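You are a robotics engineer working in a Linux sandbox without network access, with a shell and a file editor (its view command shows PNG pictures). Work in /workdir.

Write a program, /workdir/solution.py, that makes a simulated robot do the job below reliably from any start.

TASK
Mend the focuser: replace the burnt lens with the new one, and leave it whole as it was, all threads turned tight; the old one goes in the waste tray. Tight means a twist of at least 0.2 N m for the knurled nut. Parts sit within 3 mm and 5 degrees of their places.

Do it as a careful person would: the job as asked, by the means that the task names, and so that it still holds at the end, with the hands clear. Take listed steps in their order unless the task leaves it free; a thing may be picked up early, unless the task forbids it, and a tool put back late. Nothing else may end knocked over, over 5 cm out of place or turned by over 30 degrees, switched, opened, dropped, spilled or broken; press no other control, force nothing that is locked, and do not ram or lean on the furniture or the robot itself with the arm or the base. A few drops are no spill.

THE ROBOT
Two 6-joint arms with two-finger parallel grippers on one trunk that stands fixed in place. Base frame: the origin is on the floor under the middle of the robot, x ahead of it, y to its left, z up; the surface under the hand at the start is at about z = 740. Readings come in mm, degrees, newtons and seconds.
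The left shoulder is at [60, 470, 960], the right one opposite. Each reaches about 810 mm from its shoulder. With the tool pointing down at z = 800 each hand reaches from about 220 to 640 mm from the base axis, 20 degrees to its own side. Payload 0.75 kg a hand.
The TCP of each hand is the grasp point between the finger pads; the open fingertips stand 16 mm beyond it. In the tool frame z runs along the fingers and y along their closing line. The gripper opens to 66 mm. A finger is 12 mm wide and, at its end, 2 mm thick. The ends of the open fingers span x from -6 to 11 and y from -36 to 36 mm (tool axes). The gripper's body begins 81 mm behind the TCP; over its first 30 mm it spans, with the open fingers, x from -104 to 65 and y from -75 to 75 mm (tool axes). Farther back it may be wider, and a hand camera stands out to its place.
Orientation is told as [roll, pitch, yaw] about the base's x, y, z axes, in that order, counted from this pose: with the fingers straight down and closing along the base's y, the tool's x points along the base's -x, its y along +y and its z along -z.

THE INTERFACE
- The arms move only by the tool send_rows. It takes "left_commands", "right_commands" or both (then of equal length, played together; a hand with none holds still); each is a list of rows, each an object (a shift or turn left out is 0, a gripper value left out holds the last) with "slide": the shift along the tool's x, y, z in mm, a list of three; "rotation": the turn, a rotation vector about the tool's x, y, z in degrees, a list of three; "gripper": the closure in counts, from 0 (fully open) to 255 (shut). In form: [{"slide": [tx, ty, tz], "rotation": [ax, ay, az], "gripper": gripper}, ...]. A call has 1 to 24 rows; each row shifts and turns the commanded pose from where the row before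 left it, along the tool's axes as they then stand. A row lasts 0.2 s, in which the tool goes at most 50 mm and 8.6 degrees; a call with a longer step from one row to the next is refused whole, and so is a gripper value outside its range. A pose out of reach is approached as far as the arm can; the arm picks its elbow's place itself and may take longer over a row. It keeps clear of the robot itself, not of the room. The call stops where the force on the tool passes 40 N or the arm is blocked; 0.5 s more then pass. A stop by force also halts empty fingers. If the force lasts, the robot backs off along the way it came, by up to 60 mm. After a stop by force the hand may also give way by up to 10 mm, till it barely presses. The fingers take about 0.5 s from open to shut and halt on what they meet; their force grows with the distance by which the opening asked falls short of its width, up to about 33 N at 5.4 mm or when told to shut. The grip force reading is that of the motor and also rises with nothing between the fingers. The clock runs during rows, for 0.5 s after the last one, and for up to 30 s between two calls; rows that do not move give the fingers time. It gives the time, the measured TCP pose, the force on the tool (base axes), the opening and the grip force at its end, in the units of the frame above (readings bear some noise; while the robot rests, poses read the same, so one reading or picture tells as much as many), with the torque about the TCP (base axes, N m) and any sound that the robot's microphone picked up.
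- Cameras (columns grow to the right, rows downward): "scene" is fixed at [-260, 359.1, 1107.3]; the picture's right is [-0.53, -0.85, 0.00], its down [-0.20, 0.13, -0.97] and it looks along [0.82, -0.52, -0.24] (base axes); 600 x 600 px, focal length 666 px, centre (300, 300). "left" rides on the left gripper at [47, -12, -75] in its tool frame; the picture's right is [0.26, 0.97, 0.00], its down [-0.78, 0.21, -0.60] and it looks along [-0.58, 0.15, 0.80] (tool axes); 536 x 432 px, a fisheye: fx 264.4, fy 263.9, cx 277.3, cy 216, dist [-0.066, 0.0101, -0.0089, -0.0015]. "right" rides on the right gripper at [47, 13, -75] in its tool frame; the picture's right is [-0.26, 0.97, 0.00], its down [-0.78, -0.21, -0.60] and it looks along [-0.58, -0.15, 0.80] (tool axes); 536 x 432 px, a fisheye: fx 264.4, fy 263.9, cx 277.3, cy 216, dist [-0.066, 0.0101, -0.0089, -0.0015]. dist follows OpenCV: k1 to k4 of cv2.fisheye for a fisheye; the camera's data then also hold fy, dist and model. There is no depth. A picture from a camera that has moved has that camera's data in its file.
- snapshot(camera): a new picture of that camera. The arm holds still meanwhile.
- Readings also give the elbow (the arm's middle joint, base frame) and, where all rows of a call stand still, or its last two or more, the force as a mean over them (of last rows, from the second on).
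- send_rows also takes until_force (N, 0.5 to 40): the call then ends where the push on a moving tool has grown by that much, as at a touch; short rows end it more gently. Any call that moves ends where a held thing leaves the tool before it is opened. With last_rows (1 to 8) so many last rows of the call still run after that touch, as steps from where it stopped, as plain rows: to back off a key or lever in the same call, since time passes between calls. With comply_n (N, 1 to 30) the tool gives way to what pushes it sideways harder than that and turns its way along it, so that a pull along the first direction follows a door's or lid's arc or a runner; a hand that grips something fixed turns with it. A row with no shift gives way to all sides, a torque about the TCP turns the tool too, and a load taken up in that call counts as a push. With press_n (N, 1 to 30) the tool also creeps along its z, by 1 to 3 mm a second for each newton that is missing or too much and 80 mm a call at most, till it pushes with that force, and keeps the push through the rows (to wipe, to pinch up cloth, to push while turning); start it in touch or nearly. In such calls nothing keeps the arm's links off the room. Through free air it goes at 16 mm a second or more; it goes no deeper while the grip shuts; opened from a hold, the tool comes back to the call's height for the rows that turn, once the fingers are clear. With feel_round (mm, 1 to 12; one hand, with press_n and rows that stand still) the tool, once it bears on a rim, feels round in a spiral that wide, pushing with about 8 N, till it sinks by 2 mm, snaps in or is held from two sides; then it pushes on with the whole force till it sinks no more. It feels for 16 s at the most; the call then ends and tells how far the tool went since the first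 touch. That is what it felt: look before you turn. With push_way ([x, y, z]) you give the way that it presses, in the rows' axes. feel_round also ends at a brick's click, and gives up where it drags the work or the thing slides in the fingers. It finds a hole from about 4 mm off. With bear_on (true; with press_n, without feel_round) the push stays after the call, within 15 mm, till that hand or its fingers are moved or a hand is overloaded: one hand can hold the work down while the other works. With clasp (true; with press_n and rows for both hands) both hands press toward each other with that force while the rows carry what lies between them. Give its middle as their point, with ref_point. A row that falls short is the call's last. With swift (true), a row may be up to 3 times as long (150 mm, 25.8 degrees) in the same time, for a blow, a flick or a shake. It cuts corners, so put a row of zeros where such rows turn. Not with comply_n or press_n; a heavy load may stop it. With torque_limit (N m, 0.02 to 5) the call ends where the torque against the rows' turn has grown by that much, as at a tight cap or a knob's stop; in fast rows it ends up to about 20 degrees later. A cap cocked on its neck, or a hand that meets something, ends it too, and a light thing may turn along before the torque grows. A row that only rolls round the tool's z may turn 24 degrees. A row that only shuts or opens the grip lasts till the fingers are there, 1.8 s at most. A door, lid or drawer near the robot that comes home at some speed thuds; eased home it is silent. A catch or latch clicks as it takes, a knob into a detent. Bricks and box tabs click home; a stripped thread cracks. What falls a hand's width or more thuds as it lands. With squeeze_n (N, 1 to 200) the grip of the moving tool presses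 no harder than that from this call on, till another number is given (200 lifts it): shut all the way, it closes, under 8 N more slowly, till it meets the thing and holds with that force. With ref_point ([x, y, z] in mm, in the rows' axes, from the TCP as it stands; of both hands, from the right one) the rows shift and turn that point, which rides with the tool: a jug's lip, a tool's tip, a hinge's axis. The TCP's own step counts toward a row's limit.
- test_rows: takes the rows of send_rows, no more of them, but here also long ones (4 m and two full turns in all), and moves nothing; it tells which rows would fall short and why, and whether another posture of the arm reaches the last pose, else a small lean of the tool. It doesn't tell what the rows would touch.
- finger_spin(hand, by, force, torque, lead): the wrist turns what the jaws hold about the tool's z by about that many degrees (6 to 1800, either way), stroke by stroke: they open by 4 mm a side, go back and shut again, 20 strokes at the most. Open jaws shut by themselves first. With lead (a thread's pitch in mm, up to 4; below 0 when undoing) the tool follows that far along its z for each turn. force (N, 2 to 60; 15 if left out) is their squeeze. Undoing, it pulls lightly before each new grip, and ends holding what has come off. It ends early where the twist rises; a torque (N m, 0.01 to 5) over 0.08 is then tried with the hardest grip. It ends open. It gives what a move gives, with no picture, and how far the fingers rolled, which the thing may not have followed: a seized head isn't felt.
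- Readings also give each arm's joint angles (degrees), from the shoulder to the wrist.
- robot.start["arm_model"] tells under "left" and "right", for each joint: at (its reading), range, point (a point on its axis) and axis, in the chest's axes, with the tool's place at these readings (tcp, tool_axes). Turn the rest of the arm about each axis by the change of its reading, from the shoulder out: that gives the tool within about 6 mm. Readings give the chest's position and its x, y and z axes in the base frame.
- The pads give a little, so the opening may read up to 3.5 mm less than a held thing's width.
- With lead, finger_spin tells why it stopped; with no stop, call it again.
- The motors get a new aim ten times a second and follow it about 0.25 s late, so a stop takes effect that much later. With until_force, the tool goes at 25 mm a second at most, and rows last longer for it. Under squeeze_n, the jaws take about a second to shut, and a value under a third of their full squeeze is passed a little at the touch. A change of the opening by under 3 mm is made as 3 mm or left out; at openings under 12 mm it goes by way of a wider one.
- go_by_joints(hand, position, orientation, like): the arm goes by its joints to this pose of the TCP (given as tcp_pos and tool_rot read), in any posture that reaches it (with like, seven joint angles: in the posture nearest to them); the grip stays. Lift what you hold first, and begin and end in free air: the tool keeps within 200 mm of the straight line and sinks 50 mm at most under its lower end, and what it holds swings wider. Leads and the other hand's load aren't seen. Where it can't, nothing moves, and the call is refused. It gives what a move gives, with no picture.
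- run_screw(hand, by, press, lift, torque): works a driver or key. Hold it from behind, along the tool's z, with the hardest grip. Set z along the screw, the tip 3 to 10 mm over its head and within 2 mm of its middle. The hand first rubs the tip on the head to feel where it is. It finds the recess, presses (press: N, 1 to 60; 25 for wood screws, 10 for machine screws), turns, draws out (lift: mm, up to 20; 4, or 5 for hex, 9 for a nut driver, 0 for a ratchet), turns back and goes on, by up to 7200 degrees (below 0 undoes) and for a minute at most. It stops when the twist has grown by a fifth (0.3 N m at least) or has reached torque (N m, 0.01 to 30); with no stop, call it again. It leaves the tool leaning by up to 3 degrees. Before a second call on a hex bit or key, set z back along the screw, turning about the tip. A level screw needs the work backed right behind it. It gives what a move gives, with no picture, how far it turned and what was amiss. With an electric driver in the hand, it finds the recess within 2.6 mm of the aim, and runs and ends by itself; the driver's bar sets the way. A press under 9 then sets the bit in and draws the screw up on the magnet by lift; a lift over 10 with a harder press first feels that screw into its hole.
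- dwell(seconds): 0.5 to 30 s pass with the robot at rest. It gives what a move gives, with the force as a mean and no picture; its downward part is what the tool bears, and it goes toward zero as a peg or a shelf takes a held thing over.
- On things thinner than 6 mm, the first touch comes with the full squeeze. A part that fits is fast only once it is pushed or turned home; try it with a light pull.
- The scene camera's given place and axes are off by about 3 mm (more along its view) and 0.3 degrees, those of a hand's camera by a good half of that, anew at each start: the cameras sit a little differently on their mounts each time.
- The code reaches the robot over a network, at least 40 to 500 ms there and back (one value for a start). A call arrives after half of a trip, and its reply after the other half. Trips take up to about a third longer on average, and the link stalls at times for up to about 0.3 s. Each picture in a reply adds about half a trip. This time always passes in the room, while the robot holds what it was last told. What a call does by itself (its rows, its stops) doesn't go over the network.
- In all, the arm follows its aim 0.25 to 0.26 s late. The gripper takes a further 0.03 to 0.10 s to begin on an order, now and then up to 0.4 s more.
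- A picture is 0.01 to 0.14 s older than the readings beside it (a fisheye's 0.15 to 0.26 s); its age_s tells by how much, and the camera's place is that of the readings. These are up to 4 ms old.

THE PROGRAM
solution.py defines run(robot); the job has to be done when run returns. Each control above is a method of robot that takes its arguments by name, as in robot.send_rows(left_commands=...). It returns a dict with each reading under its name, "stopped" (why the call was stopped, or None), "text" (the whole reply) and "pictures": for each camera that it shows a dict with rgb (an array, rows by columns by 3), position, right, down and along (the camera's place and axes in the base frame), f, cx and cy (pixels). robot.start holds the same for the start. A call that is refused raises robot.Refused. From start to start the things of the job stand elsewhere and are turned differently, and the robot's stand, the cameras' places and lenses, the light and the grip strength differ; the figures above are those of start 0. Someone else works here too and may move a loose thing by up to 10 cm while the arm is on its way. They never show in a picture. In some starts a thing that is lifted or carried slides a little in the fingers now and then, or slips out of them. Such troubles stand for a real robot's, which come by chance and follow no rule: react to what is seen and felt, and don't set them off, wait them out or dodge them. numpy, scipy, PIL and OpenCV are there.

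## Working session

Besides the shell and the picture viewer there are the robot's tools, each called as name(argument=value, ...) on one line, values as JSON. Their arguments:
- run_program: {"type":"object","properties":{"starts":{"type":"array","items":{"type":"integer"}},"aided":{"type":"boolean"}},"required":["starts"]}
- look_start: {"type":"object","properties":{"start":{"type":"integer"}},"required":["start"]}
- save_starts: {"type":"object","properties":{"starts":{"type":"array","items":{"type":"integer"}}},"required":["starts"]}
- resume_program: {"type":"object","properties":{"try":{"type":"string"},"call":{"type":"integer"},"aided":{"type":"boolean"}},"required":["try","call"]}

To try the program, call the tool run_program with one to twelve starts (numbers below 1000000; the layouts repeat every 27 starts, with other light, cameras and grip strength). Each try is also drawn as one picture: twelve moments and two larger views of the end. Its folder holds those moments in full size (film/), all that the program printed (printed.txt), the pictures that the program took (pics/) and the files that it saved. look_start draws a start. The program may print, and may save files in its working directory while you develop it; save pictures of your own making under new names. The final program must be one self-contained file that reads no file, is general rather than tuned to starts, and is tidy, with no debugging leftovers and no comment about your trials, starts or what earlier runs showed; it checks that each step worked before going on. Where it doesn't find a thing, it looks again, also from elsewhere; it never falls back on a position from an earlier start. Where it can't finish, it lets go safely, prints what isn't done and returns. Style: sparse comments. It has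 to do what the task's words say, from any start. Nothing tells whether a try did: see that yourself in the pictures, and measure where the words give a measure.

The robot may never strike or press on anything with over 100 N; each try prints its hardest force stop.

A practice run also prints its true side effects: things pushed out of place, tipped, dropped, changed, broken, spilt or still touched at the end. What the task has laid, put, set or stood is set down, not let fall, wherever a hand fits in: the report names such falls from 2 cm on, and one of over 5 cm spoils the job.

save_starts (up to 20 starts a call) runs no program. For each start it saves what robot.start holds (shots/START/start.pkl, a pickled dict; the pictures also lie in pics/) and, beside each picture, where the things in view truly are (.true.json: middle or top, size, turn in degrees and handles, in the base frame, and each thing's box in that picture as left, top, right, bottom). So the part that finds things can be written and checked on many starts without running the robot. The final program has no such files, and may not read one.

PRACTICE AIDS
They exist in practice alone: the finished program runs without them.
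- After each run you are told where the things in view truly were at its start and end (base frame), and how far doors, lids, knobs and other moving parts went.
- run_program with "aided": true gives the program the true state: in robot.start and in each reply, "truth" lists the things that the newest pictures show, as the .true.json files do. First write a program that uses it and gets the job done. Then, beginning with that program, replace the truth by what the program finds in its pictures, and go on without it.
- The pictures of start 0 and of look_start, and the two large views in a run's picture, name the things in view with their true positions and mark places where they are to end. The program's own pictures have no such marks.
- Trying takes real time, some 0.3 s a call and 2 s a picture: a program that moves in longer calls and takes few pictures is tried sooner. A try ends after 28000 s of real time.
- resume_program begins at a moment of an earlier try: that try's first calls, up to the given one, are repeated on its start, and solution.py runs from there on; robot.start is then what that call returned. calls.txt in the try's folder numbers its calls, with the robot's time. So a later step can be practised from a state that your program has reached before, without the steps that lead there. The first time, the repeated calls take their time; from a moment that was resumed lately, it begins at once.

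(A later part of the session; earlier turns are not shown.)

View /workdir/tmp/last_check.png

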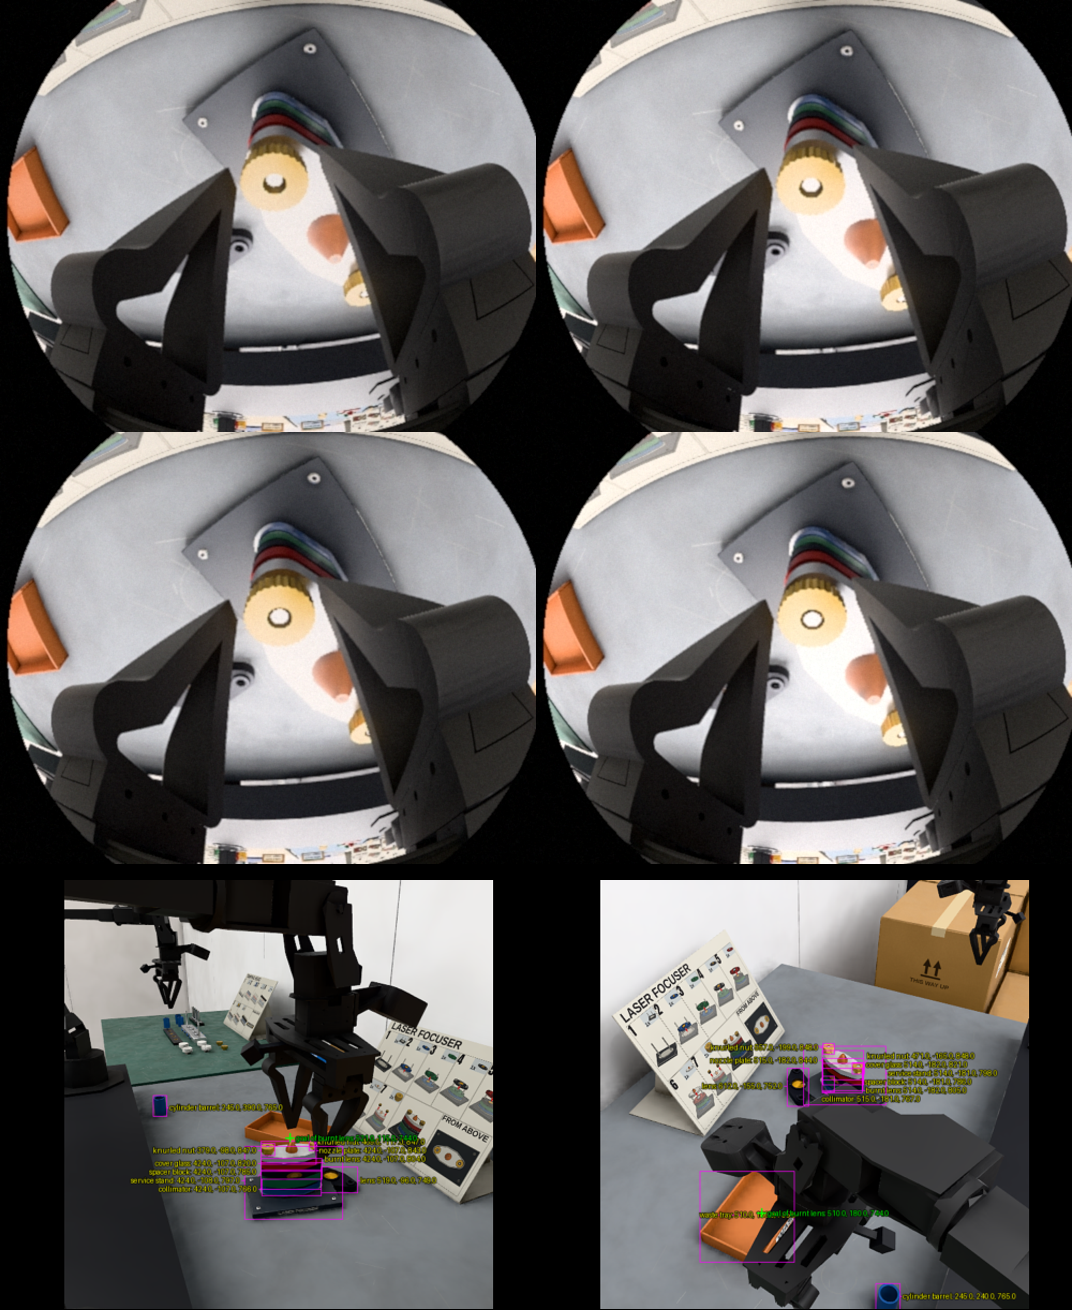

